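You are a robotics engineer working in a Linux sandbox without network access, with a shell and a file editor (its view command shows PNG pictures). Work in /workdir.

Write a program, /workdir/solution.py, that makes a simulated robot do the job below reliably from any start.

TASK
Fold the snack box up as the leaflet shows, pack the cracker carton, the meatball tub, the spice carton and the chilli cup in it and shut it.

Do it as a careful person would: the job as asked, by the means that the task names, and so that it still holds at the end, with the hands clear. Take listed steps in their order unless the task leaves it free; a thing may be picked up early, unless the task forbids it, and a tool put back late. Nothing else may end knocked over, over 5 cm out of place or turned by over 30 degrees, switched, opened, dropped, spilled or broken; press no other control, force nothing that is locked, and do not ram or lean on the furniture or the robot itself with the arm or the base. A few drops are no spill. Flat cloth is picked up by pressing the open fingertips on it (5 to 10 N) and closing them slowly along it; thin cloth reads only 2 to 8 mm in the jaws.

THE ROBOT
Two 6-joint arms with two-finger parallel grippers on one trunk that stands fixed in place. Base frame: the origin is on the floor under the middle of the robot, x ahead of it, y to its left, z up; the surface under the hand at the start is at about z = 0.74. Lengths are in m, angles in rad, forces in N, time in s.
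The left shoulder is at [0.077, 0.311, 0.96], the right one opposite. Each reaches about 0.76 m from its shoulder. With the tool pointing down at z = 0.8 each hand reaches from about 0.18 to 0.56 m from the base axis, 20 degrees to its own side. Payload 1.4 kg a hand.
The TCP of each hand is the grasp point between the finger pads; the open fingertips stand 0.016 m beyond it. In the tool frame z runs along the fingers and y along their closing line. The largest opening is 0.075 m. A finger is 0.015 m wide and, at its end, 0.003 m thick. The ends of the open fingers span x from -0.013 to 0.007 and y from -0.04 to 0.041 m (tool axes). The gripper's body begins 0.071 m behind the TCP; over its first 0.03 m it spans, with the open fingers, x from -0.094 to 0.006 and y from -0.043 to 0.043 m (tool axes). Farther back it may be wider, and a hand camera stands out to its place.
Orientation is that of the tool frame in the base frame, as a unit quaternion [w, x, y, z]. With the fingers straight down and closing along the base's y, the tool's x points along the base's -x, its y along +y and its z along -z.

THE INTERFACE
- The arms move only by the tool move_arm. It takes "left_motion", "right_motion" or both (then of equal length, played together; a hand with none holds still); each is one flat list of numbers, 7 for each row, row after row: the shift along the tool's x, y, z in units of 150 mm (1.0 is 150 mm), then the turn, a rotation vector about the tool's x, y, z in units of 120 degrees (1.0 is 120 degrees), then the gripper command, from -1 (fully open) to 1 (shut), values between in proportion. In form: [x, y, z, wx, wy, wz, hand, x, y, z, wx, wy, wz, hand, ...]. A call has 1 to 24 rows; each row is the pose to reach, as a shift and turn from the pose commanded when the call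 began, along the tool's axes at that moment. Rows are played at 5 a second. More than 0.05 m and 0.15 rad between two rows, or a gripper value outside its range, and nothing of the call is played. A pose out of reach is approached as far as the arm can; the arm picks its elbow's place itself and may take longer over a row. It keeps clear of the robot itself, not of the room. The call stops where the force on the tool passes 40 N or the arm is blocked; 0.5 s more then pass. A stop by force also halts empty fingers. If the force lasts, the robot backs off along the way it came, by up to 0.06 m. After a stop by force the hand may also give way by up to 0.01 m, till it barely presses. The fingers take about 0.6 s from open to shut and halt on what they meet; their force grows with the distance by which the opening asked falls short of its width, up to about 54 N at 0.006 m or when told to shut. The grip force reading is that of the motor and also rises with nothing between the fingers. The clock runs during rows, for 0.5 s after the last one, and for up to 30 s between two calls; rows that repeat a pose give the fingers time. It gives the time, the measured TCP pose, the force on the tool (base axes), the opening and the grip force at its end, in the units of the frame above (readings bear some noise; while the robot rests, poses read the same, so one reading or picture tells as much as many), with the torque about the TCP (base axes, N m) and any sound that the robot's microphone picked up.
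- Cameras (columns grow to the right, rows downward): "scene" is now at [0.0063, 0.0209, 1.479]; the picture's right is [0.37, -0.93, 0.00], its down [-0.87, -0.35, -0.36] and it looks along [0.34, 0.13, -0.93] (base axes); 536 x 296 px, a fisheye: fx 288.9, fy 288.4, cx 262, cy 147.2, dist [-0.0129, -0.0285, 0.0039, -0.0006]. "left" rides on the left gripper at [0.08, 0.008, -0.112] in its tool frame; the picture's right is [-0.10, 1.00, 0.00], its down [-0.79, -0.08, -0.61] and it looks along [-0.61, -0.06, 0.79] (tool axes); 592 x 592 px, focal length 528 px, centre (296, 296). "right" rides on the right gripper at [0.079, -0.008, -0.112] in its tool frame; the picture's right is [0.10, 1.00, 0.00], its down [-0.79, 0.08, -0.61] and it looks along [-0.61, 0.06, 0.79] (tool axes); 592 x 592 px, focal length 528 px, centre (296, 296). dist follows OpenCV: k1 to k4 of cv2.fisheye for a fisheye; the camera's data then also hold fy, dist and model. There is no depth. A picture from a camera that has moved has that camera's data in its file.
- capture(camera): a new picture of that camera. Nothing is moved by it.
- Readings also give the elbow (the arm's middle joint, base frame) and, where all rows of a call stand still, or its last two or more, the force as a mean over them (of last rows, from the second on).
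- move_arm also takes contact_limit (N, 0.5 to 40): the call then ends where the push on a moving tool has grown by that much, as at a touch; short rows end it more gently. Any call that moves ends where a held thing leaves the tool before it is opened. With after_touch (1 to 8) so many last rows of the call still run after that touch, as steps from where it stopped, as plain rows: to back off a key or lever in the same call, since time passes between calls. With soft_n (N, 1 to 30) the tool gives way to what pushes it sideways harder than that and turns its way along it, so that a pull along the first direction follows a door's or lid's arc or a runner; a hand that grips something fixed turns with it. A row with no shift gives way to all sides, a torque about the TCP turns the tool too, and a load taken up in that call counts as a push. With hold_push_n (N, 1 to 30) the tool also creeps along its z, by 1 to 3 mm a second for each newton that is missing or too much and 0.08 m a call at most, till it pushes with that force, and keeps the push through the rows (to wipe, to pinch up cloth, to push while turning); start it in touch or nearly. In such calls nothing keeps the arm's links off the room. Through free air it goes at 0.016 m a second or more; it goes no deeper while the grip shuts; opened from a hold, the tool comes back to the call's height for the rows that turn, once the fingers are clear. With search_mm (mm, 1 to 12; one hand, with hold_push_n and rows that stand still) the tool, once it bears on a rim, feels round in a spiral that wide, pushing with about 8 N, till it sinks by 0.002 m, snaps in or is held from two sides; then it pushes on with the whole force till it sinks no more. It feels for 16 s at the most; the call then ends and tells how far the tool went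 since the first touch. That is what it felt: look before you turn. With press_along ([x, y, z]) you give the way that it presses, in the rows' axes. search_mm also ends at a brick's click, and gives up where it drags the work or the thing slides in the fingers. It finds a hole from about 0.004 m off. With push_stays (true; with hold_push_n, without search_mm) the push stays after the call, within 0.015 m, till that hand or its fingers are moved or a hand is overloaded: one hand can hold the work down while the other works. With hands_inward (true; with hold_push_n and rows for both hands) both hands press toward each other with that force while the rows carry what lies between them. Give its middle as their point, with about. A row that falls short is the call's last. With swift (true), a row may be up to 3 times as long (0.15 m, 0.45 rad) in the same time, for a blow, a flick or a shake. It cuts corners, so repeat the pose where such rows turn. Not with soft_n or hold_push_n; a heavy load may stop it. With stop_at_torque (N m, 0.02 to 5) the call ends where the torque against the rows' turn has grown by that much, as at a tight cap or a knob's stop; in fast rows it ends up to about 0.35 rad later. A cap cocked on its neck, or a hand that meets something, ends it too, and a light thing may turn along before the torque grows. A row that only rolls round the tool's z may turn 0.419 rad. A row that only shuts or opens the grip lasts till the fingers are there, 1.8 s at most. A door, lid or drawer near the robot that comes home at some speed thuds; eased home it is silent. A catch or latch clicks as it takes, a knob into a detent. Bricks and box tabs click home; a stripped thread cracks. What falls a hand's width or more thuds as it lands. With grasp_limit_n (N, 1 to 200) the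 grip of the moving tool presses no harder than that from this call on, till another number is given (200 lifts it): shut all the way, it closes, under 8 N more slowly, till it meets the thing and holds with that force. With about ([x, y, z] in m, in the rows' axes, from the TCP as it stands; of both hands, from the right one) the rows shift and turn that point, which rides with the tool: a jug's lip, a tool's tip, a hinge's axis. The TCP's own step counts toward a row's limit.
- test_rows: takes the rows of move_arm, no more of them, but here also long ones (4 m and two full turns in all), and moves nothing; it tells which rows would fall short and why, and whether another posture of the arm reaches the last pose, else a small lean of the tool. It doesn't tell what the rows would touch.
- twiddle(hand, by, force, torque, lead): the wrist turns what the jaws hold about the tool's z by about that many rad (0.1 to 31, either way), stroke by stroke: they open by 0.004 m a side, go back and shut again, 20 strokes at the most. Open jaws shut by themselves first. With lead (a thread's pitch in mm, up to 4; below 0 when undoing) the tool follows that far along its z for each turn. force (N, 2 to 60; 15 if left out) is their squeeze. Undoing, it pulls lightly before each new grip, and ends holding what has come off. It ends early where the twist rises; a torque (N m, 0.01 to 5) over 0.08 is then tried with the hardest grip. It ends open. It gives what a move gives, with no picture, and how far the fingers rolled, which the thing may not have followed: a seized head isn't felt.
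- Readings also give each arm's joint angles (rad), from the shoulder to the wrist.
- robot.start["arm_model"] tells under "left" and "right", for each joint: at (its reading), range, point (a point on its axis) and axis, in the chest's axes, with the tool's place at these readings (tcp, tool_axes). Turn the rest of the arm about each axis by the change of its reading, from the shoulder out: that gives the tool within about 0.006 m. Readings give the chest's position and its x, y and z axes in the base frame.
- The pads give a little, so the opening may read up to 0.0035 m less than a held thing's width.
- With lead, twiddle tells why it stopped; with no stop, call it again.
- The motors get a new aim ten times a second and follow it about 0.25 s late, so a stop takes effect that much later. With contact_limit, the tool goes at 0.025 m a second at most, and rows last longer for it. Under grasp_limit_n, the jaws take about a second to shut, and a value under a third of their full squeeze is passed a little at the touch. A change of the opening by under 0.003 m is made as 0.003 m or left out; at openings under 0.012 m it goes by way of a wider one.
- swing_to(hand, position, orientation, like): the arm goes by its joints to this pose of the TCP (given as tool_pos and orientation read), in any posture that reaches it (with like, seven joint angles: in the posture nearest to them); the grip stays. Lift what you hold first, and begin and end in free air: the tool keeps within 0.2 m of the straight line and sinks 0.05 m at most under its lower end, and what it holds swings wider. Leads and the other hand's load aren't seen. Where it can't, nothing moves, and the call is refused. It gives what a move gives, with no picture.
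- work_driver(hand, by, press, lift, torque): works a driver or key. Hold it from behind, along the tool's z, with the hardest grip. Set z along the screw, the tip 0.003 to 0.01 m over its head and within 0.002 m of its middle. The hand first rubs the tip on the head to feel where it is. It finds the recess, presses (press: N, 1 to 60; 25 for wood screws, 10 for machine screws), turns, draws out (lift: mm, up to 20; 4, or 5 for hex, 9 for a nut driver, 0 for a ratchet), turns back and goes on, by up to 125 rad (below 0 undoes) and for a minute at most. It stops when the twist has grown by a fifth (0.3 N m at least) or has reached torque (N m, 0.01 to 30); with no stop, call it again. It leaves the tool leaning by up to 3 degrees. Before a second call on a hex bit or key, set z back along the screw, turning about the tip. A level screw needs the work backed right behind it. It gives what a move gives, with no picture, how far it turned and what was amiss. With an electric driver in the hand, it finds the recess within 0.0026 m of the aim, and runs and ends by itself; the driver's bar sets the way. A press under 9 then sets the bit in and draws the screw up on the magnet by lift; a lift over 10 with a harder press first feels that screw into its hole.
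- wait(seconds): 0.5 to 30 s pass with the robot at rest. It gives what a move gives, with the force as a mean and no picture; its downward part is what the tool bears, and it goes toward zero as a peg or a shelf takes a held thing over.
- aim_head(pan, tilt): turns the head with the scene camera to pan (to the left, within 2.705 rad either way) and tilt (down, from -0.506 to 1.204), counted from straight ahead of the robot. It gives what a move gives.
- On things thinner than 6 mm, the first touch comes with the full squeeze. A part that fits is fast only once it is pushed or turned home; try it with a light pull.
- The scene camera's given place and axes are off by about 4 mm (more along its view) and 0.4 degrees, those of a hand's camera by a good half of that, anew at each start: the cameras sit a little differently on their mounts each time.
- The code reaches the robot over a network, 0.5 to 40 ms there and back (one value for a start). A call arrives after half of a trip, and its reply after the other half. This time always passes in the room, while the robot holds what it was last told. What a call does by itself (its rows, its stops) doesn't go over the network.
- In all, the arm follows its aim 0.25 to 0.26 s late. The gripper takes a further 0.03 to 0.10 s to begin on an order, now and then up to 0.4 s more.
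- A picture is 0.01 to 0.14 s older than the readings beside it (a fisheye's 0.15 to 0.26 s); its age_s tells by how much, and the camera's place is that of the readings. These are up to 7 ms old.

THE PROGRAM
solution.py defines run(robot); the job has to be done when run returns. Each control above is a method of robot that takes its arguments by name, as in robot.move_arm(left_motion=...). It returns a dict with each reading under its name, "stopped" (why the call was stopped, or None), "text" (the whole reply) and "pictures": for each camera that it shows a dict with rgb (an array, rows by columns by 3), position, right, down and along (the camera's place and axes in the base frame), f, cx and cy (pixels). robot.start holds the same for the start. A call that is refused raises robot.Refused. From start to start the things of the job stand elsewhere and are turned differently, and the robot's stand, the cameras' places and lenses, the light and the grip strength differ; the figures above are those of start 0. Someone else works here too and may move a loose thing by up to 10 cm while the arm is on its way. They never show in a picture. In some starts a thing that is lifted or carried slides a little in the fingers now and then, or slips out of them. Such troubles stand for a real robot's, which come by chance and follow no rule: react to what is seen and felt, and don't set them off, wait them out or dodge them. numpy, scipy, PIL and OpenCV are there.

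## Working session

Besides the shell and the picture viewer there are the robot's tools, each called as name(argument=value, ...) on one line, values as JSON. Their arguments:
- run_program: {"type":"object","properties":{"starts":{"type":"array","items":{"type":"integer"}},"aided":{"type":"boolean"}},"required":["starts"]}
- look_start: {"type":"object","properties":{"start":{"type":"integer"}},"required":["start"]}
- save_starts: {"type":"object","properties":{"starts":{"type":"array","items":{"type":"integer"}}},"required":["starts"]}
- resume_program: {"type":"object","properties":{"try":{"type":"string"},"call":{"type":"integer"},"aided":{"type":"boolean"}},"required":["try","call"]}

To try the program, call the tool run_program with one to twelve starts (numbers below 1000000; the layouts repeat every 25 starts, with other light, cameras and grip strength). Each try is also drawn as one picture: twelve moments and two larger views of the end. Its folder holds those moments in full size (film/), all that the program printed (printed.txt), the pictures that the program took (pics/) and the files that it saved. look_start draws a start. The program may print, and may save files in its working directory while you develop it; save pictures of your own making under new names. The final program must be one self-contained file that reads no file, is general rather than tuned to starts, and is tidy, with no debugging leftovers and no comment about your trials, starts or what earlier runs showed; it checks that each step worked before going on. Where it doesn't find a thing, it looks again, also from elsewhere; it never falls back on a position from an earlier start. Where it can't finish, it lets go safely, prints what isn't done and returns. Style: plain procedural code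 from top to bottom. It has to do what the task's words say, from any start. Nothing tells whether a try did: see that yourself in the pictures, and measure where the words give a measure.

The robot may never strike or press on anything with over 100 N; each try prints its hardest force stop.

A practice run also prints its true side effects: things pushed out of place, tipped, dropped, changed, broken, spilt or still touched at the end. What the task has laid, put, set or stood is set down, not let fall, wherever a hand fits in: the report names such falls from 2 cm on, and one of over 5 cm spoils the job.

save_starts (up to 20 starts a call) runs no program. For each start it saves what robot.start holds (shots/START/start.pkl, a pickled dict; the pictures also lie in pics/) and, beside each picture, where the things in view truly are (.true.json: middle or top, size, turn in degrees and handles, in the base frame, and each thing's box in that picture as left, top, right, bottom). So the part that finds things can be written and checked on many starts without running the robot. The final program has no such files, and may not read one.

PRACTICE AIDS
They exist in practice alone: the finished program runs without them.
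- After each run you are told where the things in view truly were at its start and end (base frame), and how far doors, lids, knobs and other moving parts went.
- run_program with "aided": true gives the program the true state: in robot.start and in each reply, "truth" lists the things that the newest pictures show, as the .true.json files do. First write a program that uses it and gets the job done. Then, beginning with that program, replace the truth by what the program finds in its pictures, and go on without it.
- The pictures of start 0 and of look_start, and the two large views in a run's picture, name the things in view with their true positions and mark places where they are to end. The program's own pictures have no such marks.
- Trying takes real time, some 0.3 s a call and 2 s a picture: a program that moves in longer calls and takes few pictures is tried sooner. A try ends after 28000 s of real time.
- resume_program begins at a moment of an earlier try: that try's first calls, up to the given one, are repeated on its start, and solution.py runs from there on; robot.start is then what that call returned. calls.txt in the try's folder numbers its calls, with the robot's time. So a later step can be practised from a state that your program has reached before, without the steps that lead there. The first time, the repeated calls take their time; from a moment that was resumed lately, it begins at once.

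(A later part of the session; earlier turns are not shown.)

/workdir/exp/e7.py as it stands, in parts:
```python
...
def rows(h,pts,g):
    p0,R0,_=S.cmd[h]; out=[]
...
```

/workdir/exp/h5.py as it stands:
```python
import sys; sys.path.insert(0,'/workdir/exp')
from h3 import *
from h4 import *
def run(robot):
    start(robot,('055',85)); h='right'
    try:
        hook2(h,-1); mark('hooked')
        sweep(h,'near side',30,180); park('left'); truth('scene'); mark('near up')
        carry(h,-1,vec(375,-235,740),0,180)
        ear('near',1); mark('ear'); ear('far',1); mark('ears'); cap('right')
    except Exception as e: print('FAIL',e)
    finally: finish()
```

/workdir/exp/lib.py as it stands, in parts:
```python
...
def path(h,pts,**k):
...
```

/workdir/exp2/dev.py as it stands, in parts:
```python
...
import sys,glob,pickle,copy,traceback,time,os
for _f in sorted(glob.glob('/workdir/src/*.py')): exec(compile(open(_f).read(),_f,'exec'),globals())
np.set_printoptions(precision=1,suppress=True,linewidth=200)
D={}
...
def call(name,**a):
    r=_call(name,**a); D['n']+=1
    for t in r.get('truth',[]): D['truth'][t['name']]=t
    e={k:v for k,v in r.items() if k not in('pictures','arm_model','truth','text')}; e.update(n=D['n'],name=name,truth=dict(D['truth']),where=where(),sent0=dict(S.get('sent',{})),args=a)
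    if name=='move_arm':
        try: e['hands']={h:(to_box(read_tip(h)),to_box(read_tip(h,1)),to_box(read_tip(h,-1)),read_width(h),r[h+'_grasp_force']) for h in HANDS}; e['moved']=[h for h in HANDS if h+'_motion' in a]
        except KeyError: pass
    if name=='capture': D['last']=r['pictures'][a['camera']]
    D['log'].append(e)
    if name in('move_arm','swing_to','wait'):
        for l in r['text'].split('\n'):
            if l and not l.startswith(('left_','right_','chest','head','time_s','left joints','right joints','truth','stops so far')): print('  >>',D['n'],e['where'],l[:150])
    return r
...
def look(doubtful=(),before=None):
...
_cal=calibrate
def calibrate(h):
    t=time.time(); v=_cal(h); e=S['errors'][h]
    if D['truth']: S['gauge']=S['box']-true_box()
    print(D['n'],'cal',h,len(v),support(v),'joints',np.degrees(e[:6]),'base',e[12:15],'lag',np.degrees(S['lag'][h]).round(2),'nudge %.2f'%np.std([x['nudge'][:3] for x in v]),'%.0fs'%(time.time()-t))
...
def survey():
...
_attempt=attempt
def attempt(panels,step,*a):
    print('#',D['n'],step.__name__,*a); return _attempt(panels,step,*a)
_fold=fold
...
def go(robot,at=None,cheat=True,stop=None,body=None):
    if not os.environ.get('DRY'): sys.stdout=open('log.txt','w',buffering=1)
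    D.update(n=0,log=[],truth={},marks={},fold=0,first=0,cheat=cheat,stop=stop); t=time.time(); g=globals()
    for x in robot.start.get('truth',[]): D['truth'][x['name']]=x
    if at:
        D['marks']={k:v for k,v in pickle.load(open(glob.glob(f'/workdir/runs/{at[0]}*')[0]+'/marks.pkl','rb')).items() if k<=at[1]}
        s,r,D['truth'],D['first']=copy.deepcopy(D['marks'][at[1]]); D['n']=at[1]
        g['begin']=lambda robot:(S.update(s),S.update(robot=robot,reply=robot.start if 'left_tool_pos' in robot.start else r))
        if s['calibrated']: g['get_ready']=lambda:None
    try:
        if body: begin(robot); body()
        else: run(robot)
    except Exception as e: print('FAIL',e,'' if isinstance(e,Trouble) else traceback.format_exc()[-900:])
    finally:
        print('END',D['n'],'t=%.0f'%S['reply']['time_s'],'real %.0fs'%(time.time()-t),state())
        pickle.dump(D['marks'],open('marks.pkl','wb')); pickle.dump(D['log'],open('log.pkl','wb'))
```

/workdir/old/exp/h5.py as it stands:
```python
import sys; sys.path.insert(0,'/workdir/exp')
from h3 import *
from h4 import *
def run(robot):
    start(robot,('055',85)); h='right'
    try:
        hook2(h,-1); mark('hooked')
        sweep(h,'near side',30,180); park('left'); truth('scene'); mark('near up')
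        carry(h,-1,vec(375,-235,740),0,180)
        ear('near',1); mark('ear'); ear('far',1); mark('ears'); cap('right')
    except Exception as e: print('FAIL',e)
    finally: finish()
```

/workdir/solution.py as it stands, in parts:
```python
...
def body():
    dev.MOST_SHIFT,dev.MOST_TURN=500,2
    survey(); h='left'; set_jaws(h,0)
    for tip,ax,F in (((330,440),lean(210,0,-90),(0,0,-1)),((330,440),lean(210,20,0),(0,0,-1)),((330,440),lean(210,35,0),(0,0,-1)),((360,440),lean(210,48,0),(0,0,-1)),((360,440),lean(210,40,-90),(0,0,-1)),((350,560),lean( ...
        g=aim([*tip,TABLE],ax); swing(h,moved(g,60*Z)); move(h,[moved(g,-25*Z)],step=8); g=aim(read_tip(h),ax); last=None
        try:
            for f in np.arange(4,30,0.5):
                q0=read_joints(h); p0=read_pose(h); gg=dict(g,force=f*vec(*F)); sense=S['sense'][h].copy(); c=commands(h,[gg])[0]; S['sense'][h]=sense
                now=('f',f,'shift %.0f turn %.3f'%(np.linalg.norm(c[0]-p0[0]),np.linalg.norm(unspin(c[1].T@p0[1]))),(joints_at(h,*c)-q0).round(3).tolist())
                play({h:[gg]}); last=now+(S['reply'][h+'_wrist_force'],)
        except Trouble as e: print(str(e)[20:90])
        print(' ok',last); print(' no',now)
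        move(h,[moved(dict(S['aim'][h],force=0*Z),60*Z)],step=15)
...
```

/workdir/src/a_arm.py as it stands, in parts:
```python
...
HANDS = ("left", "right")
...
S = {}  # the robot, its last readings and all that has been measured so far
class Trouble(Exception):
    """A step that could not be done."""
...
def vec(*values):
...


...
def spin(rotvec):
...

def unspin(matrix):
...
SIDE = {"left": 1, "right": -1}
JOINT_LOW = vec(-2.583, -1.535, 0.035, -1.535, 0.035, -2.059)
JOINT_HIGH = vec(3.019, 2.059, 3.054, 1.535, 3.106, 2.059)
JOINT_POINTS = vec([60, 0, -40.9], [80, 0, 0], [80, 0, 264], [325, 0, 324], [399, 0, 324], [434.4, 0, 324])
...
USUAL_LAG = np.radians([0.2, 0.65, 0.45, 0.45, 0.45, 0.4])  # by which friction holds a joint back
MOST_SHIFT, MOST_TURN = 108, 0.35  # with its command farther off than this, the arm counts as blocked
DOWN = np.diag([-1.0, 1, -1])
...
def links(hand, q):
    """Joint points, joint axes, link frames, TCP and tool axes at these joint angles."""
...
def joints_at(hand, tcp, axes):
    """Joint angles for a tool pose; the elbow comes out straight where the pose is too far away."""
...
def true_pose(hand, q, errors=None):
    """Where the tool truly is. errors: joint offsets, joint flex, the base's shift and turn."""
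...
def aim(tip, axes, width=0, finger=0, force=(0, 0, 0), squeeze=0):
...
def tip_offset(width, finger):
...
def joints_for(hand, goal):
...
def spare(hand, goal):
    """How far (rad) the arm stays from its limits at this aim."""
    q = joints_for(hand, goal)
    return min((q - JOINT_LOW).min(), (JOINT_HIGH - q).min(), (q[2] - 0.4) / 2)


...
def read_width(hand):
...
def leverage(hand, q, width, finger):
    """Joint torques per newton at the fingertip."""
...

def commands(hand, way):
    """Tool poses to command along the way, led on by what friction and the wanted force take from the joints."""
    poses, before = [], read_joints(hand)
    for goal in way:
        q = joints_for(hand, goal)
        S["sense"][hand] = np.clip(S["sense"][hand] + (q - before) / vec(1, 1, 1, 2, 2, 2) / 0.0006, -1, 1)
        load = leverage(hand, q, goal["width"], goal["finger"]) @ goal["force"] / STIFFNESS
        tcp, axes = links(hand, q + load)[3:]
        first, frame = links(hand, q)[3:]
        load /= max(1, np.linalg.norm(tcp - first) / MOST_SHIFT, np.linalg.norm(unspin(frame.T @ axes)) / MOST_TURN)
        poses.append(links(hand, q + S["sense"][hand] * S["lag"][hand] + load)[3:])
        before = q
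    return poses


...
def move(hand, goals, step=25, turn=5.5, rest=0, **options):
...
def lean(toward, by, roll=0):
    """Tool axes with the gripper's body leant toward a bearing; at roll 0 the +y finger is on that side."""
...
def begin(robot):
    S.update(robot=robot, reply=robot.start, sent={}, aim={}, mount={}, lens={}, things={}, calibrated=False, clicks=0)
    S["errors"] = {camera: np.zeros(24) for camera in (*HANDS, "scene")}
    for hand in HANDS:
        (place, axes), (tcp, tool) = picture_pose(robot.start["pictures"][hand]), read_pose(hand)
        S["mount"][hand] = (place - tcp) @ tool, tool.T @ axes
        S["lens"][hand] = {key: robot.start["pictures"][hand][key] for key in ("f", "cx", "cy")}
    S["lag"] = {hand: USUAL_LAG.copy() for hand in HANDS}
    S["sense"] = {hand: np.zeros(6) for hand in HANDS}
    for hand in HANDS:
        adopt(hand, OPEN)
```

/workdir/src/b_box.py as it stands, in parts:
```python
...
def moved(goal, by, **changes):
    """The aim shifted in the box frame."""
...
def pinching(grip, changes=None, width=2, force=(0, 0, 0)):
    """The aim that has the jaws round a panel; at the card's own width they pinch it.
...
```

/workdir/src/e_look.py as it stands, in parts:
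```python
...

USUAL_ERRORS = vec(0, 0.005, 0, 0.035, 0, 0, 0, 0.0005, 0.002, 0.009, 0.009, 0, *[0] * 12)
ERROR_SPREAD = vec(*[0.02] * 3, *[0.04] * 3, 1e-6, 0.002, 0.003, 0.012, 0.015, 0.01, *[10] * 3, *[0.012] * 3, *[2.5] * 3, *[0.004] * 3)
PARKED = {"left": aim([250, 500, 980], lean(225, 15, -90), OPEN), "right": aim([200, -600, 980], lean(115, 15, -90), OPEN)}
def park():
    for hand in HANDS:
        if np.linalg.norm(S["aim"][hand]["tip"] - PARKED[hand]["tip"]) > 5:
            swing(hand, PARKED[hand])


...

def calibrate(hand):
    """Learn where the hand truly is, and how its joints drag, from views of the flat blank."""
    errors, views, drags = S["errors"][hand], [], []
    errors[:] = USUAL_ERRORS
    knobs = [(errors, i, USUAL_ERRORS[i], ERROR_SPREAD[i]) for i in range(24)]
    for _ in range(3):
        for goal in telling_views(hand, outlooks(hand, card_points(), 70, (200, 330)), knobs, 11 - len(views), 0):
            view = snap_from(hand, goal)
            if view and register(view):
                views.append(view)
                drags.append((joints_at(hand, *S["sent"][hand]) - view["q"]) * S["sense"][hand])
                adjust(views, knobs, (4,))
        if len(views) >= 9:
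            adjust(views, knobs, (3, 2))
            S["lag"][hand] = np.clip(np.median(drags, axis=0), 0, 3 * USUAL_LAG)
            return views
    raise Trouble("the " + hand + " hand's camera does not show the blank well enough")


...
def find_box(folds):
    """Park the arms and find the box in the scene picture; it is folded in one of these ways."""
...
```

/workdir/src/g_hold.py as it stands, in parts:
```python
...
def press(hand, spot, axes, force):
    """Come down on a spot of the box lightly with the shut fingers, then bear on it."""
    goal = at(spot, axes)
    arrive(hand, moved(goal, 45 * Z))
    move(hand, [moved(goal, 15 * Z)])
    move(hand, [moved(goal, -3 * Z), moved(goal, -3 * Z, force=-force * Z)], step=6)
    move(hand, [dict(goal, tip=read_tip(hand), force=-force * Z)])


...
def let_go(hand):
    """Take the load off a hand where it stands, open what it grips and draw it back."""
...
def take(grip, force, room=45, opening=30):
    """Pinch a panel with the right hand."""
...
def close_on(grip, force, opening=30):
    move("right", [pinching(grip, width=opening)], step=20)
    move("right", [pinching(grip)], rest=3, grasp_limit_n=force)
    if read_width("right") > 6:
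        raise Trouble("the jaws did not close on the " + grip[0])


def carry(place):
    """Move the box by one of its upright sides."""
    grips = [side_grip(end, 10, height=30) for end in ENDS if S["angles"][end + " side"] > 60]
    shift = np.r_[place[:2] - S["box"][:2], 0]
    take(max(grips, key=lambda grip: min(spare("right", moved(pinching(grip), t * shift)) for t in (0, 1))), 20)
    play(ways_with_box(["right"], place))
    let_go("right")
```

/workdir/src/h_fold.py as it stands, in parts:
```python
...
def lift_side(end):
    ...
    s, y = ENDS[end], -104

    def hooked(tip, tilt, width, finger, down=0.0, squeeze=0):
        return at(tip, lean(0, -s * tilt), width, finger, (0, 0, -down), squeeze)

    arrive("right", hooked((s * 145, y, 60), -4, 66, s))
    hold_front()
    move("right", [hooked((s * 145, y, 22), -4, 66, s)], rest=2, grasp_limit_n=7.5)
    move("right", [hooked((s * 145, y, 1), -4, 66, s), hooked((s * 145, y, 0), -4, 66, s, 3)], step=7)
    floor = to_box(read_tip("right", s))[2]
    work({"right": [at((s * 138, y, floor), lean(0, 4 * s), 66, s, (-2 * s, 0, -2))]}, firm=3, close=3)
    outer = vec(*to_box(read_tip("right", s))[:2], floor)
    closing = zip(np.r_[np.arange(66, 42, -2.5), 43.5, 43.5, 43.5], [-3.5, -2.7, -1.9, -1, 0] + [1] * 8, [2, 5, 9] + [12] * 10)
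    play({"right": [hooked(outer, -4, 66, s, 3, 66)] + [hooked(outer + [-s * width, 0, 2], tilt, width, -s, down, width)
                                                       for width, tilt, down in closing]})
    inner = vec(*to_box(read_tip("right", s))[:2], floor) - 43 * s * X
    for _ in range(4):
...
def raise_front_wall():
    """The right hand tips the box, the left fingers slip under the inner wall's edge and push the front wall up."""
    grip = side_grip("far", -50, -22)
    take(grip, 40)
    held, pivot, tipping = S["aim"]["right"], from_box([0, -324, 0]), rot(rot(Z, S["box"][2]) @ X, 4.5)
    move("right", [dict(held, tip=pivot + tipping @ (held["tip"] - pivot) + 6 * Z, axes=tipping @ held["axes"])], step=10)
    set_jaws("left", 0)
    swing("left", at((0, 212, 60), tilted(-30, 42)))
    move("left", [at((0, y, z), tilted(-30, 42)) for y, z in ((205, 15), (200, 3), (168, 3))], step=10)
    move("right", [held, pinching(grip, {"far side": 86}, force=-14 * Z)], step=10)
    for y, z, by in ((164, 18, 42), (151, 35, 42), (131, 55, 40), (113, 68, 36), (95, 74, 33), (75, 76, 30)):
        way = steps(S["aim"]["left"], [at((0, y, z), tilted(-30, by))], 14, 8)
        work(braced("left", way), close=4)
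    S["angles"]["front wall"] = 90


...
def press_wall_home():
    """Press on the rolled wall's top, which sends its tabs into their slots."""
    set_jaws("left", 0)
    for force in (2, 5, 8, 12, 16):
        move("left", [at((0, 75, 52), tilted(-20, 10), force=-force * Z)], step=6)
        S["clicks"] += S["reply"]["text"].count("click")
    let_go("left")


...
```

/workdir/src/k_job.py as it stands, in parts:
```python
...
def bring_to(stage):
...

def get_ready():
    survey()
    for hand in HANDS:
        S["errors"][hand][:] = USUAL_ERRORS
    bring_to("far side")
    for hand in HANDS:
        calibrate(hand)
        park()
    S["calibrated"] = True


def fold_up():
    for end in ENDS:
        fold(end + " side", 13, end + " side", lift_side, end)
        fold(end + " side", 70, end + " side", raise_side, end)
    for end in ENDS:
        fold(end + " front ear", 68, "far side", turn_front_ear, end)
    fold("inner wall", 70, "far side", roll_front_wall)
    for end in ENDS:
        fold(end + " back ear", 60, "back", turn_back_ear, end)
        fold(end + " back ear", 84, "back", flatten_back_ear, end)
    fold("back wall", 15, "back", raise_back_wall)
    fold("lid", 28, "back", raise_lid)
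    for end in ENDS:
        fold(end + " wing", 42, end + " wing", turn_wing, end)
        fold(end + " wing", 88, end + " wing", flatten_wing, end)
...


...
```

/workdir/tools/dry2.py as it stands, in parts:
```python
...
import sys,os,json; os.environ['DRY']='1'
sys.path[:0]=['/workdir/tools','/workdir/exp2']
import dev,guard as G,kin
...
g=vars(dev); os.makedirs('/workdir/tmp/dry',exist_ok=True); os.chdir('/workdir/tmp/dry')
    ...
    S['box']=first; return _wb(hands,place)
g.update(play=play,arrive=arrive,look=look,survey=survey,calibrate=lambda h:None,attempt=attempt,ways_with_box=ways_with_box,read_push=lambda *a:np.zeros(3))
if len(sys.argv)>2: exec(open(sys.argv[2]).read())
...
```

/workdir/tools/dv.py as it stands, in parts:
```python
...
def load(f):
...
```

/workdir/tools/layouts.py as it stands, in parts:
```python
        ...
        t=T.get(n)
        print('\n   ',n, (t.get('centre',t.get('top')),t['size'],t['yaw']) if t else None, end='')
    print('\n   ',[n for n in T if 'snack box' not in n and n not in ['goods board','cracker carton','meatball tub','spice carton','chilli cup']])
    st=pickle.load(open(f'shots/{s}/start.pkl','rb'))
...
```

View /workdir/runs/089_start10/film.png

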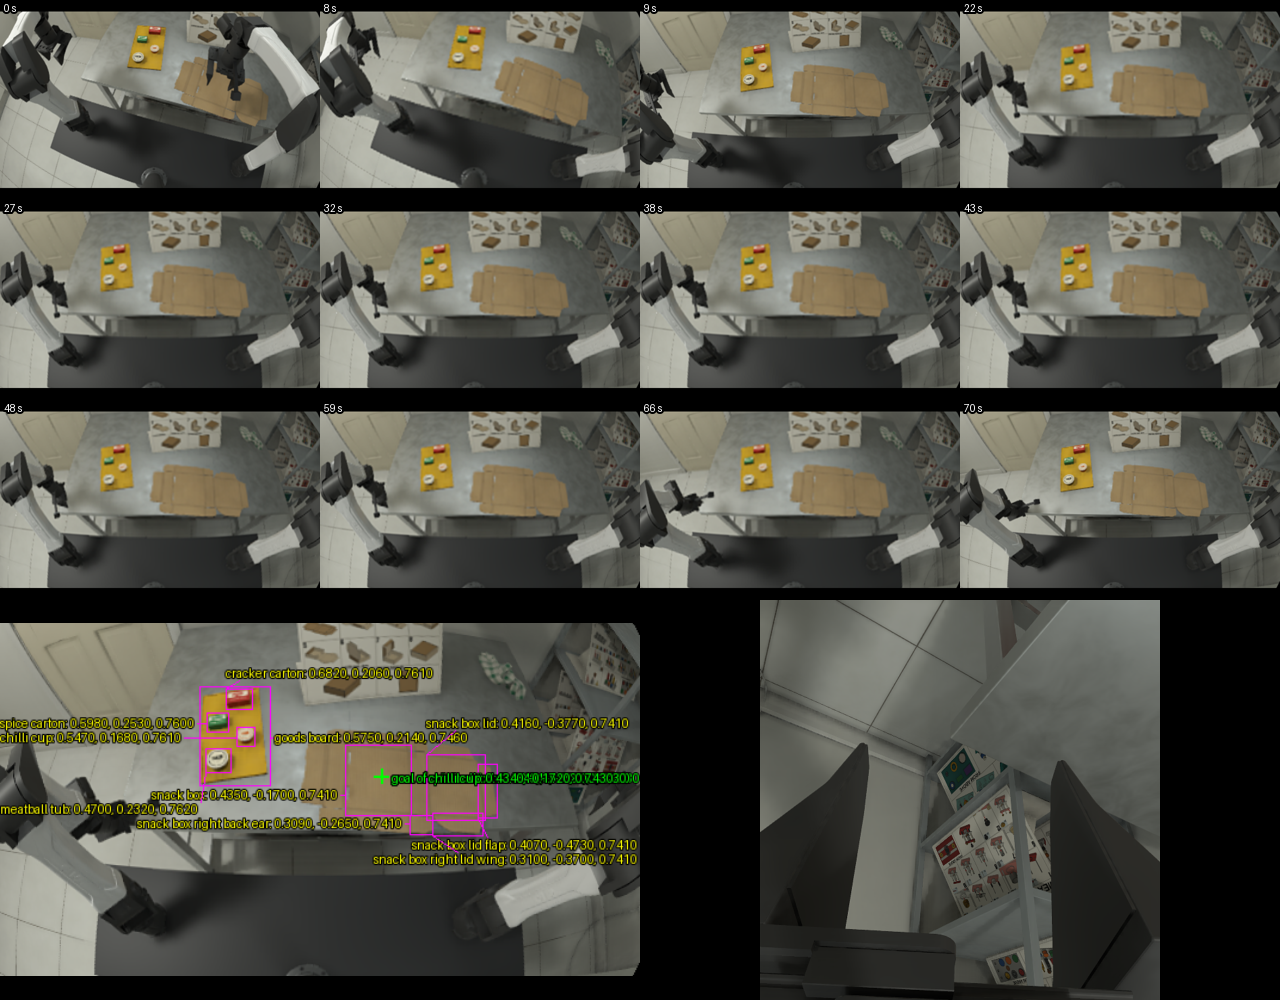

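```bash
cd /workdir && sed -i 's/move(h,\[moved(g,-25\*Z)\],step=8)/move(h,[moved(g,20*Z)]); move(h,[moved(g,-20*Z)],step=3)/; s/np.arange(4,30,0.5)/np.r_[4,6,8,np.arange(9,30,0.5)]/; s/((330,440),lean(210,0,-90),(0,0,-1)),//; s/(330,440)/(370,400)/g; s/(360,440)/(390,400)/g; s/(350,560)/(370,430)/' solution.py && python3 - <<'E'
import pickle,numpy as np
L=pickle.load(open('runs/088_start4/log.pkl','rb'))
for e in L[313:319]:
    T=e['truth']; print(e['n'],[(k[10:],T[k]['centre'],T[k].get('now')) for k in ('snack box','snack box front wall','snack box inner wall')],T['snack box']['tilt'])
E
grep -n "168" exp/h5.py exp/i4.py
```

```text
314 [('', [0.366, -0.235, 0.742], None), ('front wall', [0.368, -0.128, 0.742], 0.0), ('inner wall', [0.369, -0.074, 0.741], 0.1)] 0
315 [('', [0.367, -0.237, 0.764], None), ('front wall', [0.369, -0.131, 0.77], 0.0), ('inner wall', [0.369, -0.074, 0.741], 0.1)] 5
316 [('', [0.367, -0.237, 0.764], None), ('front wall', [0.369, -0.131, 0.771], 0.0), ('inner wall', [0.369, -0.074, 0.741], 0.1)] 5
317 [('', [0.368, -0.237, 0.764], None), ('front wall', [0.369, -0.131, 0.771], 0.0), ('inner wall', [0.37, -0.076, 0.774], 0.1)] 5
318 [('', [0.368, -0.238, 0.763], None), ('front wall', [0.369, -0.132, 0.769], 0.0), ('inner wall', [0.37, -0.077, 0.773], 0.1)] 5
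319 [('', [0.368, -0.238, 0.763], None), ('front wall', [0.369, -0.132, 0.769], 0.0), ('inner wall', [0.37, -0.076, 0.773], 0.1)] 5
exp/i4.py:12:    swing(l,at([0,215,60],R,0)); move(l,[at([0,205,15],R,0),at([0,200,3],R,0),at([0,168,3],R,0)],step=10); rep(l,'under')
```

run_program(starts=[10])

```text
start 10: the program ran to its end; ended at 195 s after 205 calls; force stops 0; side effects: none; picture: runs/090_start10/film.png
truly, at the start (base frame, m): snack box middle [0.435, -0.17, 0.741], turned 175.0 degrees; cracker carton middle [0.682, 0.206, 0.761], turned -81.0 degrees; snack box inside top [0.434, -0.172, 0.743], turned 175.0 degrees; meatball tub middle [0.47, 0.232, 0.762], turned -81.0 degrees; spice carton middle [0.598, 0.253, 0.76], turned -81.0 degrees; chilli cup middle [0.547, 0.168, 0.761], turned -81.0 degrees; snack box right side middle [0.319, -0.159, 0.741], turned to 0.0 degrees (shut 90.0, open 0.0); snack box right front ear middle [0.329, -0.053, 0.741], turned to -0.0 degrees (shut 90.0, open 0.0); snack box right back ear middle [0.309, -0.265, 0.741], turned to 0.0 degrees (shut 90.0, open 0.0); snack box front wall middle [0.444, -0.064, 0.741], turned to -0.0 degrees (shut 90.0, open 0.0); snack box wall top middle [0.447, -0.037, 0.741], turned to -0.0 degrees (shut 90.0, open 0.0); snack box inner wall middle [0.449, -0.009, 0.741], turned to 0.0 degrees (shut 90.0, open 0.0); snack box back wall middle [0.425, -0.276, 0.741], turned to -0.0 degrees (shut 90.0, open 0.0); snack box right lid wing middle [0.31, -0.37, 0.741], turned to 0.0 degrees (shut 90.0, open 0.0); snack box left side middle [0.55, -0.181, 0.741], turned to 0.0 degrees (shut 90.0, open 0.0); snack box left front ear middle [0.56, -0.074, 0.741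], turned to -0.0 degrees (shut 90.0, open 0.0)
truly, at the end (base frame, m): snack box middle [0.435, -0.17, 0.741], turned 175.0 degrees; cracker carton middle [0.682, 0.206, 0.761], turned -81.0 degrees; snack box inside top [0.434, -0.172, 0.743], turned 175.0 degrees; meatball tub middle [0.47, 0.232, 0.762], turned -81.0 degrees; spice carton middle [0.598, 0.253, 0.76], turned -81.0 degrees; chilli cup middle [0.547, 0.168, 0.761], turned -81.0 degrees; goods board middle [0.575, 0.214, 0.746], turned -81.0 degrees; snack box lid flap middle [0.407, -0.473, 0.741], turned to 0.0 degrees (shut 90.0, open 0.0); snack box right lid wing middle [0.31, -0.37, 0.741], turned to 0.0 degrees (shut 90.0, open 0.0); snack box lid middle [0.416, -0.377, 0.741], turned to 0.0 degrees (shut 90.0, open 0.0); snack box right back ear middle [0.309, -0.265, 0.741], turned to 0.0 degrees (shut 90.0, open 0.0); snack box inner wall middle [0.449, -0.009, 0.741], turned to 0.0 degrees (shut 90.0, open 0.0)
truly, parts that move: snack box right side turns from 90 (shut) to 0 (open) degrees: 0 at the start, 0 to 0 on the way, 0 at the end; snack box right front ear turns from 90 (shut) to 0 (open) degrees: -0 at the start, -0 to -0 on the way, -0 at the end; snack box right back ear turns from 90 (shut) to 0 (open) degrees: 0 at the start, 0 to 0 on the way, 0 at the end; snack box front wall turns from 90 (shut) to 0 (open) degrees: -0 at the start, -0 to -0 on the way, -0 at the end; snack box wall top turns from 90 (shut) to 0 (open) degrees: -0 at the start, -0 to -0 on the way, -0 at the end; snack box inner wall turns from 90 (shut) to 0 (open) degrees: 0 at the start, 0 to 0 on the way, 0 at the end; snack box back wall turns from 90 (shut) to 0 (open) degrees: -0 at the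 start, -0 to -0 on the way, -0 at the end; snack box right lid wing turns from 90 (shut) to 0 (open) degrees: 0 at the start, 0 to 0 on the way, 0 at the end
```

```bash
cd /workdir && cut -c1-200 runs/090_start10/log.txt | grep -v '>>'
```

```text
6 survey edge 297 board low 119 leaflet [ 729.2 -394. ] [670.8  22. ] box [ 429.8 -163.1   -5.7] 
 ok ('f', np.float64(29.5), 'shift 117 turn 0.405', [-0.005, 0.096, 0.059, 0.231, 0.093, -0.055], [0.2, -0.5, 22.7])
 no ('f', np.float64(29.5), 'shift 117 turn 0.405', [-0.005, 0.096, 0.059, 0.231, 0.093, -0.055])
: stopped in row 1 (left hand): the arm was blocked (hand on something
 ok ('f', np.float64(26.5), 'shift 140 turn 0.517', [0.006, 0.086, 0.036, 0.377, 0.078, -0.07], [-2.9, -0.9, 21.9])
 no ('f', np.float64(27.0), 'shift 142 turn 0.523', [0.011, 0.09, 0.04, 0.377, 0.082, -0.055])
: stopped in row 1 (left hand): the arm was blocked (hand on something
 ok ('f', np.float64(18.0), 'shift 121 turn 0.446', [0.008, 0.086, 0.014, 0.33, 0.023, -0.068], [-4.7, -0.1, 19.9])
 no ('f', np.float64(18.5), 'shift 118 turn 0.451', [0.006, 0.056, 0.013, 0.366, 0.029, -0.068])
: out of reach
 ok ('f', np.float64(21.5), 'shift 103 turn 0.361', [-0.001, 0.071, 0.04, 0.249, -0.039, 0.007], [-4.8, -1.2, 21.1])
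 no ('f', np.float64(22.0), 'shift 115 turn 0.400', [-0.004, 0.103, 0.043, 0.253, -0.044, 0.006])
: stopped in row 1 (left hand): the arm was blocked (hand on something
 ok ('f', np.float64(22.5), 'shift 130 turn 0.470', [0.006, 0.103, 0.034, 0.319, 0.017, -0.047], [-3.1, -1.5, 22.3])
 no ('f', np.float64(23.0), 'shift 124 turn 0.460', [0.008, 0.073, 0.031, 0.338, 0.016, -0.062])
END 205 t=195 real 166s 
```

```bash
cd /workdir && cat > tmp/bl.py <<'E'
import sys,os,re; os.environ['DRY']='1'; sys.path[:0]=['/workdir/exp2']
from dev import *
def pose(e,h):
    w,*xyz=e[h+'_orientation']; return 1000*vec(*e[h+'_tool_pos']),Rotation.from_quat([*xyz,w]).as_matrix()
OK=[];NO=[]
for f in sorted(glob.glob('/workdir/runs/0[4-9]*/log.pkl')):
    try: L=pickle.load(open(f,'rb'))
    except: continue
    prev=None
    for e in L:
        if e.get('name')=='move_arm' and 'sent0' in e and prev:
          for h in HANDS:
            if h not in e['sent0']: continue
            p0,R0=e['sent0'][h]; rows=np.reshape(e['args'].get(h+'_motion',[0]*7),(-1,7))
            st=e['stopped']; bl=st and 'blocked' in st and h in st
            if st and not bl: continue
            r=rows[int(re.search(r'row (\d+)',st)[1])-1] if bl and len(rows)>1 else rows[-1]
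            c=p0+R0@r[:3]*150,R0@spin(np.radians(r[3:6]*120)); m=pose(prev if bl else e,h)
            d=joints_at(h,*c)-joints_at(h,*m); cw=c[0]-c[1]@vec(44,0,166.4); mw=m[0]-m[1]@vec(44,0,166.4)
            (NO if bl else OK).append((f[14:17],e['n'],h[0],h+'_motion' in e['args'],len(rows),round(np.linalg.norm(c[0]-m[0])),round(np.linalg.norm(unspin(c[1].T@m[1])),3),round(np.linalg.norm(cw-mw)),d.round(2).tolist(),prev[h+'_wrist_force'],round(np.linalg.norm(r[:3])*150)))
        if 'left_tool_pos' in e: prev=e
for x in NO: print('NO',*x)
seen={}
for x in sorted(OK,key=lambda x:-x[5]):
    k=(x[0],x[3],x[4]>1)
    if x[5]>95 and seen.setdefault(k,0)<2: seen[k]+=1; print('ok',*x)
E
python3 tmp/bl.py | head -70
```

```text
NO 043 71 l True 1 106 0.302 64 [0.0, 0.07, 0.06, 0.17, 0.01, -0.0] [3.8, -2.8, 9.4] 5
NO 043 73 l True 1 112 0.313 70 [0.0, 0.1, 0.04, 0.18, 0.01, -0.0] [2.0, 0.9, 14.4] 4
NO 043 74 l True 3 125 0.361 76 [0.0, 0.1, 0.04, 0.21, -0.01, 0.02] [0.2, -1.3, 0.6] 125
NO 043 75 l True 5 122 0.346 75 [0.0, 0.11, 0.03, 0.2, 0.04, 0.01] [1.2, 0.4, -0.1] 122
NO 043 85 l True 3 43 0.117 26 [0.02, 0.02, 0.03, 0.03, -0.07, 0.01] [-3.4, 4.4, 3.6] 44
NO 048 52 r True 2 106 0.21 71 [0.01, 0.18, 0.15, -0.13, 0.05, -0.04] [2.2, -0.8, 13.3] 5
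NO 050 54 r True 3 109 0.184 80 [0.02, 0.09, 0.24, -0.17, 0.06, -0.05] [6.3, -1.7, 9.4] 13
NO 058 120 l True 1 105 0.307 62 [0.0, 0.08, 0.04, 0.19, 0.03, 0.01] [-3.0, 3.9, 10.7] 9
NO 060 225 l True 1 121 0.34 65 [0.06, -0.04, -0.11, -0.16, -0.1, 0.06] [-3.5, 17.5, 6.2] 31
NO 066 142 r True 4 118 0.33 62 [-0.01, 0.12, 0.11, 0.1, 0.01, -0.06] [0.5, 1.0, 7.0] 98
NO 090 99 l True 1 142 0.523 54 [0.01, 0.09, 0.04, 0.38, 0.08, -0.05] [-2.9, -0.9, 21.9] 3
NO 090 128 l True 1 118 0.451 41 [0.01, 0.06, 0.01, 0.37, 0.03, -0.07] [-4.7, -0.1, 19.9] 3
NO 090 202 l True 1 124 0.46 46 [0.01, 0.07, 0.03, 0.34, 0.02, -0.06] [-3.1, -1.5, 22.3] 4
ok 079 429 r True 7 141 0.335 147 [-0.23, -0.16, 0.6, -0.11, 0.2, -0.67] [0.0, 0.1, 0.3] 144
ok 055 107 l True 1 140 0.295 102 [0.0, 0.14, 0.07, 0.08, 0.02, -0.01] [-7.4, 9.2, 1.2] 6
ok 055 109 l True 1 140 0.296 102 [0.0, 0.15, 0.07, 0.08, 0.02, -0.01] [-8.1, 9.3, 1.7] 0
ok 090 98 l True 1 139 0.514 53 [0.01, 0.09, 0.04, 0.37, 0.08, -0.06] [-4.6, -0.7, 21.8] 3
ok 055 88 l True 6 137 0.298 102 [0.0, 0.15, 0.07, 0.08, 0.03, -0.0] [-2.5, 3.8, 1.1] 109
ok 055 90 l False 1 137 0.298 102 [0.0, 0.15, 0.07, 0.08, 0.03, -0.0] [-0.2, -0.2, 1.7] 0
ok 055 91 l False 1 137 0.297 102 [0.0, 0.15, 0.07, 0.08, 0.03, -0.0] [-0.7, 0.2, 1.7] 0
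ok 055 106 l True 2 137 0.282 101 [0.0, 0.15, 0.07, 0.07, 0.01, -0.01] [0.1, 0.5, 0.7] 31
ok 090 97 l True 1 137 0.507 51 [0.01, 0.08, 0.04, 0.37, 0.08, -0.07] [-6.1, 0.4, 25.3] 3
ok 060 220 l True 1 114 0.4 47 [0.07, 0.02, -0.06, -0.29, -0.17, 0.06] [-7.3, 25.7, 10.2] 3
ok 060 221 l True 1 114 0.399 46 [0.07, 0.02, -0.06, -0.29, -0.17, 0.06] [-4.1, 17.9, 7.1] 0
ok 043 72 l True 3 113 0.316 70 [0.01, 0.1, 0.04, 0.18, 0.01, 0.01] [1.3, 0.0, 0.2] 124
ok 058 119 l True 1 113 0.318 70 [0.01, 0.09, 0.04, 0.18, 0.01, 0.01] [5.2, -5.1, 9.0] 7
ok 042 70 l True 1 112 0.263 78 [0.01, 0.11, 0.06, 0.1, 0.0, -0.0] [-4.7, 8.0, 14.5] 5
ok 056 108 l True 1 111 0.267 76 [0.01, 0.1, 0.06, 0.11, 0.01, -0.0] [0.7, -0.4, 9.0] 13
ok 058 114 l True 1 111 0.291 73 [0.01, 0.09, 0.05, 0.15, 0.01, 0.0] [-1.5, 2.5, 8.7] 21
ok 079 433 r True 10 111 0.473 144 [-0.21, -0.41, 0.71, -0.47, -0.04, 0.45] [0.2, -0.5, -0.3] 123
ok 042 103 l False 1 110 0.28 73 [0.02, 0.1, 0.04, 0.13, -0.01, 0.01] [-2.1, 7.2, 14.4] 0
ok 042 104 l False 1 110 0.28 73 [0.02, 0.1, 0.04, 0.13, -0.01, 0.01] [-2.2, 5.4, 13.1] 0
ok 042 102 l True 1 109 0.28 73 [0.02, 0.1, 0.04, 0.13, -0.01, 0.01] [1.3, 2.5, 11.7] 11
ok 043 112 r True 1 109 0.276 62 [-0.02, 0.08, -0.18, -0.17, 0.02, 0.04] [-13.4, -1.6, 13.4] 10
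ok 065 111 l False 1 109 0.297 69 [0.01, 0.09, 0.05, 0.16, 0.04, -0.02] [2.1, -1.3, 0.0] 0
ok 065 112 l False 1 109 0.297 69 [0.01, 0.09, 0.05, 0.16, 0.04, -0.02] [-0.9, 1.3, 1.1] 0
ok 045 99 l False 1 108 0.3 67 [0.01, 0.08, 0.05, 0.17, 0.0, 0.0] [-1.2, 1.3, 9.8] 0
ok 045 97 l False 1 107 0.295 66 [0.0, 0.08, 0.05, 0.16, 0.01, 0.0] [0.3, 0.8, 9.6] 0
ok 043 137 r True 1 106 0.267 60 [-0.02, 0.08, -0.18, -0.16, 0.04, 0.04] [-13.9, -1.9, 13.4] 3
ok 053 54 r True 3 106 0.346 47 [0.0, 0.07, 0.06, 0.21, 0.04, -0.03] [4.7, 1.1, 10.4] 21
ok 053 55 r True 2 106 0.354 46 [0.0, 0.07, 0.05, 0.23, 0.04, -0.03] [1.7, -0.5, 16.1] 2
ok 065 117 l True 1 106 0.282 118 [0.15, -0.15, -0.3, 0.36, 0.3, 0.07] [2.3, 3.1, 2.0] 28
ok 042 35 l True 6 105 0.305 59 [-0.0, 0.08, 0.05, 0.17, -0.0, 0.0] [-0.9, 1.0, 2.8] 110
ok 043 70 l True 3 105 0.296 64 [0.01, 0.07, 0.06, 0.16, 0.01, 0.01] [-0.4, -0.4, 11.6] 10
ok 042 66 l True 6 104 0.285 65 [-0.0, 0.08, 0.05, 0.15, 0.03, -0.0] [-1.2, 1.3, 2.1] 109
ok 043 68 l False 1 104 0.285 65 [0.0, 0.08, 0.05, 0.15, 0.02, 0.0] [1.8, -1.7, 8.5] 0
ok 043 69 l False 1 104 0.285 65 [0.0, 0.08, 0.05, 0.15, 0.02, 0.0] [0.2, 0.4, 10.8] 0
ok 044 69 l False 1 104 0.289 65 [-0.0, 0.08, 0.05, 0.16, 0.02, 0.0] [0.9, -1.2, 10.5] 0
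ok 044 70 l False 1 104 0.289 65 [-0.0, 0.08, 0.05, 0.16, 0.02, 0.0] [0.6, -1.7, 10.6] 0
ok 048 51 r True 3 104 0.342 46 [-0.0, 0.07, 0.05, 0.21, 0.04, -0.04] [2.5, -0.3, 10.6] 19
ok 054 55 r True 2 104 0.347 45 [0.0, 0.07, 0.05, 0.22, 0.04, -0.05] [5.1, 0.0, 10.0] 15
ok 056 121 l True 1 104 0.262 70 [0.01, 0.09, 0.05, 0.12, 0.02, 0.01] [3.9, -3.1, 9.5] 15
ok 058 89 l True 6 104 0.284 66 [0.0, 0.08, 0.05, 0.15, 0.02, 0.0] [-2.2, 1.5, 1.9] 109
ok 058 90 l False 1 104 0.284 65 [0.0, 0.08, 0.05, 0.15, 0.02, 0.0] [2.4, -3.6, 9.4] 0
ok 058 91 l False 1 104 0.284 65 [-0.0, 0.08, 0.05, 0.15, 0.02, 0.0] [1.0, -1.5, 9.7] 0
ok 056 89 l True 6 103 0.281 65 [-0.0, 0.08, 0.05, 0.15, 0.02, 0.0] [0.9, 0.2, 3.1] 109
ok 056 90 l False 1 103 0.281 65 [-0.0, 0.08, 0.05, 0.15, 0.02, 0.0] [-3.0, 2.3, 10.2] 0
ok 056 91 l False 1 103 0.281 65 [-0.0, 0.08, 0.05, 0.15, 0.02, 0.0] [-0.9, 0.7, 10.5] 0
ok 054 56 r True 2 102 0.346 43 [0.01, 0.07, 0.05, 0.22, 0.03, -0.05] [0.9, 0.0, 15.3] 3
ok 083 494 l True 1 102 0.271 67 [0.02, 0.11, 0.05, 0.1, 0.14, -0.05] [0.7, 3.5, 16.2] 0
ok 083 497 l True 1 102 0.276 68 [0.01, 0.1, 0.05, 0.1, 0.14, -0.04] [1.9, 2.1, 14.1] 9
ok 065 116 l True 24 101 0.284 114 [0.15, -0.12, -0.29, 0.36, 0.31, 0.06] [-0.6, -0.9, -0.2] 725
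ok 066 122 l False 1 101 0.274 111 [0.12, -0.18, -0.24, 0.31, 0.28, 0.06] [1.5, 1.8, 0.7] 0
ok 066 123 l False 1 101 0.274 111 [0.12, -0.18, -0.24, 0.31, 0.28, 0.06] [0.8, 2.0, -0.5] 0
ok 066 119 l True 22 100 0.272 110 [0.12, -0.18, -0.23, 0.31, 0.28, 0.06] [2.2, -3.1, -2.2] 687
ok 074 288 l True 1 99 0.283 72 [-0.0, 0.11, 0.06, 0.11, 0.01, -0.01] [0.3, -1.1, 15.8] 5
ok 082 461 l True 7 99 0.294 62 [-0.0, 0.08, 0.06, 0.15, 0.12, -0.04] [-2.5, 1.6, 2.5] 110
ok 082 462 l False 1 99 0.296 61 [-0.0, 0.08, 0.05, 0.15, 0.12, -0.04] [2.4, -3.7, 12.2] 0
ok 082 463 l False 1 99 0.296 61 [-0.0, 0.08, 0.05, 0.16, 0.12, -0.04] [2.5, -1.8, 12.2] 0
ok 083 473 l False 1 99 0.294 61 [-0.0, 0.08, 0.05, 0.15, 0.12, -0.05] [2.2, -2.9, 11.3] 0
```

```bash
cd /workdir
python3 - <<'E'
def sub(p,*pairs):
    p='/workdir/src/'+p; s=open(p).read()
    for a,b in pairs:
        assert s.count(a)==1,(p,a,s.count(a)); s=s.replace(a,b)
    open(p,'w').write(s)
open('/workdir/tools/ed.py','w').write('''def sub(p,*pairs):
    p='/workdir/'+(p if '/' in p else 'src/'+p); s=open(p).read()
    for a,b in pairs:
        assert s.count(a)==1,(p,a,s.count(a)); s=s.replace(a,b)
    open(p,'w').write(s)
def between(p,a,b,new):
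    p='/workdir/'+(p if '/' in p else 'src/'+p); s=open(p).read(); i=s.index(a); j=s.index(b,i) if b else len(s)
    open(p,'w').write(s[:i]+new+s[j:])
''')
import sys; sys.path.insert(0,'/workdir/tools')
from ed import *
sub('a_arm.py',("MOST_SHIFT, MOST_TURN = 108, 0.35  # with its command farther off than this, the arm counts as blocked","MOST_SHIFT = 84  # with its command much farther off than this, the arm counts as blocked"),
('''        tcp, axes = links(hand, q + load)[3:]
        first, frame = links(hand, q)[3:]
        load /= max(1, np.linalg.norm(tcp - first) / MOST_SHIFT, np.linalg.norm(unspin(frame.T @ axes)) / MOST_TURN)
        poses.append(links(hand, q + S["sense"][hand] * S["lag"][hand] + load)[3:])
''','''        load /= max(1, np.linalg.norm(links(hand, q + load)[3] - links(hand, q)[3]) / MOST_SHIFT)
        poses.append(links(hand, np.clip(q + S["sense"][hand] * S["lag"][hand] + load, JOINT_LOW, JOINT_HIGH))[3:])
'''),
("JOINT_LOW = vec(-2.583, -1.535, 0.035, -1.535, 0.035, -2.059)\nJOINT_HIGH = vec(3.019, 2.059, 3.054, 1.535, 3.106, 2.059)","JOINT_LOW = vec(-2.57, -1.52, 0.35, -1.52, 0.05, -2.04)\nJOINT_HIGH = vec(3.0, 2.04, 3.04, 1.52, 3.09, 2.04)"),
(", calibrated=False, clicks=0)",", calibrated=False)"))
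sub('e_look.py',("USUAL_ERRORS = vec(0, 0.005, 0, 0.035, 0, 0, 0, 0.0005","USUAL_ERRORS = vec(*[0] * 7, 0.0005"),("*[0.04] * 3, 1e-6","*[0.05] * 3, 1e-6"),("*[10] * 3, *[0.012]","*[12] * 3, *[0.012]"),
("def calibrate(hand):","def calibrate(hand, count):"),("    errors[:] = USUAL_ERRORS\n",""),("knobs, 11 - len(views), 0)","knobs, count - len(views), 0)"),("len(views) >= 9:","len(views) >= 0.8 * count:"))
sub('a_arm.py',('''    S["errors"] = {camera: np.zeros(24) for camera in (*HANDS, "scene")}''','''    S["errors"] = {"left": USUAL_ERRORS.copy(), "right": USUAL_ERRORS.copy(), "scene": np.zeros(24)}'''))
between('k_job.py','def get_ready','def fold_up','''def learn_hands(count):
    """Calibrate both hands on the flat blank, and once more if the blank was moved meanwhile."""
    for _ in range(4):
        find_box([S["angles"]])
        was, errors = S["box"], {camera: known.copy() for camera, known in S["errors"].items()}
        try:
            for hand in HANDS:
                calibrate(hand, count)
                park()
            find_box([S["angles"]])
            if (abs(S["box"] - was) < (2.5, 2.5, 1)).all():
                S["calibrated"] = True
                return
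        except Trouble as trouble:
            print("Trying again:", trouble)
        S["errors"] = errors
    raise Trouble("the hands' cameras could not be calibrated")


def get_ready():
    survey()
    learn_hands(6)
    bring_to("far side")
    learn_hands(11)


''')
sub('k_job.py',('''        for hand in HANDS:
            let_go(hand)
    look(''','''        free_hands()
    look('''),('def attempt(panels','''def free_hands():
    for hand in HANDS:
        try:
            let_go(hand)
        except Trouble as trouble:
            print("While letting go:", trouble)


def attempt(panels'''))
sub('g_hold.py',("force=-force * Z)], step=6)","force=-force * Z)], step=5)"),
('''    move("right", [pinching(grip)], rest=3, grasp_limit_n=force)
    if read_width("right") > 6:
        raise Trouble("the jaws did not close on the " + grip[0])
''','''    for _ in range(3):
        move("right", [pinching(grip)], rest=3, grasp_limit_n=force)
        if read_width("right") < 4:
            return
    raise Trouble("the jaws did not close on the " + grip[0])
'''),
('''    take(max(grips, key=lambda grip: min(spare("right", moved(pinching(grip), t * shift)) for t in (0, 1))), 20)
''','''    grip = max(grips, key=lambda grip: min(spare("right", moved(pinching(grip, {grip[0]: 90}), t * shift)) for t in (0, 1)))
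    take(grip, 30)
    move("right", [pinching(grip, {grip[0]: 90})])
'''))
sub('h_fold.py',('''((205, 15), (200, 3), (168, 3))], step=10)''','''((205, 18), (168, 13))], step=10)'''),
('''    move("right", [hooked((s * 145, y, 1), -4, 66, s), hooked((s * 145, y, 0), -4, 66, s, 3)], step=7)''','''    move("right", [hooked((s * 145, y, 1), -4, 66, s), hooked((s * 145, y, 0), -4, 66, s, 3)], step=4)'''),
('''        S["clicks"] += S["reply"]["text"].count("click")\n''',''))
sub('exp2/dev.py',("def calibrate(h):\n    t=time.time(); v=_cal(h);","def calibrate(h,c):\n    t=time.time(); v=_cal(h,c);"),("if s['calibrated']: g['get_ready']=lambda:None","if D['first']: g['get_ready']=lambda:None"),("    print('#',D['n'],step.__name__,*a); return","    print('#',D['n'],step.__name__,*a,end=' '); return"),
("print('  >>',D['n'],e['where'],l[:150])","print('\\n  >>',D['n'],e['where'],l[:110])"))
sub('tools/dry2.py',("calibrate=lambda h:None","learn_hands=lambda c:None"))
E
sed -i 's/    return min((q - JOINT_LOW).min(), (JOINT_HIGH - q).min(), (q\[2\] - 0.4) \/ 2)/    return min((q - JOINT_LOW).min(), (JOINT_HIGH - q).min(), (q[2] - JOINT_LOW[2]) \/ 2)/' src/a_arm.py; time python3 tools/dry2.py "[0,10,18,23]"
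```

```text
slide:87>press:24 | left things | 0:2
slide:87>press:25 | left things | 0:2
slide:92 | card to things | 0:13
slide:92>work:309 | left things | 0:-2
slide:92>work:309 | left limit j6 | 0:0
slide:94>let_go:59 | left limit j6 | 0:0
slide:94>let_go:63 | left limit j6 | 0:-0
park:13>swing:100 | left limit j6 | 0:1
lift_side:34 | right limit j4 | 0:1 10:0 18:-0 23:0
lift_side:36 | right limit j4 | 0:-0 10:-0 18:-0 23:0
lift_side:37 | right limit j4 | 0:0 10:-0 18:-0 23:0
turn_front_ear:125>crease:82><lambda>:125>press:24 | left things | 0:-13 18:-13 23:-13
turn_front_ear:125>crease:82><lambda>:125>press:25 | left things | 0:-13 18:-13 23:-13
turn_front_ear:125>crease:88>let_go:59 | left things | 0:-13 18:-13 23:-13
turn_front_ear:125>crease:88>let_go:63 | left things | 0:-7 18:-7 23:-7
raise_back_wall:194>take:104>swing:100 | right limit j4 | 0:-0 10:-0 18:-0 23:-0
raise_back_wall:200 | right limit j4 | 0:-0 10:-0 18:-0 23:-0
raise_side:63 | right limit j4 | 10:-0 18:0
raise_side:66 | right limit j4 | 10:1
carry:122>take:104>swing:100 | right limit j4 | 10:0 18:0
carry:122>take:104>swing:100 | right limit j3 | 10:-0 18:-0
carry:122>take:105>close_on:109 | right limit j3 | 10:-0 18:-0
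carry:122>take:105>close_on:111 | right limit j3 | 10:0 18:0
real	1m48.892s
user	1m41.896s
sys	0m3.343s
```

```bash
cd /workdir && python3 - <<'E'
import sys; sys.path.insert(0,'/workdir/tools')
from ed import *
sub('a_arm.py',('''def commands(hand, way):''','''def nearest_joints(hand, goal):
    """Joint angles for an aim; where the wrist is at its end, the fingertip keeps its place and the tool its lean less."""
    q = joints_for(hand, goal)
    while ((q < JOINT_LOW) | (q > JOINT_HIGH))[3:].any():
        q[3:] += np.clip(np.clip(q, JOINT_LOW + 1e-3, JOINT_HIGH - 1e-3) - q, -0.03, 0.03)[3:]
        tcp, axes = true_pose(hand, q)
        miss = goal["tip"] - tcp - axes @ tip_offset(goal["width"], goal["finger"])
        q[:3] += np.linalg.lstsq(1000 * leverage(hand, q, goal["width"], goal["finger"])[:3].T, miss, rcond=0.1)[0]
    return q


def commands(hand, way):'''),('''        q = joints_for(hand, goal)
        S["sense"]''','''        q = nearest_joints(hand, goal)
        S["sense"]'''))
E
cat > solution.py <<'E'
import sys; sys.path.insert(0,'/workdir/exp2')
import dev
def run(robot): dev.go(robot)
E
python3 - <<'E'
import sys,os; os.environ['DRY']='1'; sys.path[:0]=['/workdir/exp2']
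from dev import *
S['errors']={h:USUAL_ERRORS.copy() for h in HANDS}
for t in (30,40,48,55,60):
    g=aim([330,-340,745],lean(0,t),43,1); q=nearest_joints('right',g); tcp,ax=true_pose('right',q); print(t,joints_for('right',g).round(2).tolist(),q.round(2).tolist(),tcp+ax@tip_offset(43,1)-g['tip'],np.degrees(np.arccos(-ax[2,2])).round())
E
```

```text
30 [-0.24, 0.77, 1.78, 1.1, 1.69, 1.36] [-0.24, 0.77, 1.78, 1.1, 1.69, 1.36] [-0.1  0.   0. ] 30.0
40 [-0.22, 0.93, 1.56, 1.33, 1.71, 1.4] [-0.22, 0.93, 1.56, 1.33, 1.71, 1.4] [-0.  0.  0.] 40.0
48 [-0.21, 1.07, 1.37, 1.52, 1.73, 1.43] [-0.21, 1.07, 1.37, 1.52, 1.73, 1.43] [ 0. -0.  0.] 48.0
55 [-0.2, 1.21, 1.19, 1.69, 1.74, 1.45] [-0.2, 1.07, 1.38, 1.52, 1.74, 1.45] [ 0. -0.  0.] 48.0
60 [-0.2, 1.31, 1.05, 1.82, 1.74, 1.47] [-0.2, 1.07, 1.38, 1.52, 1.74, 1.47] [ 0. -0.  0.] 48.0
```

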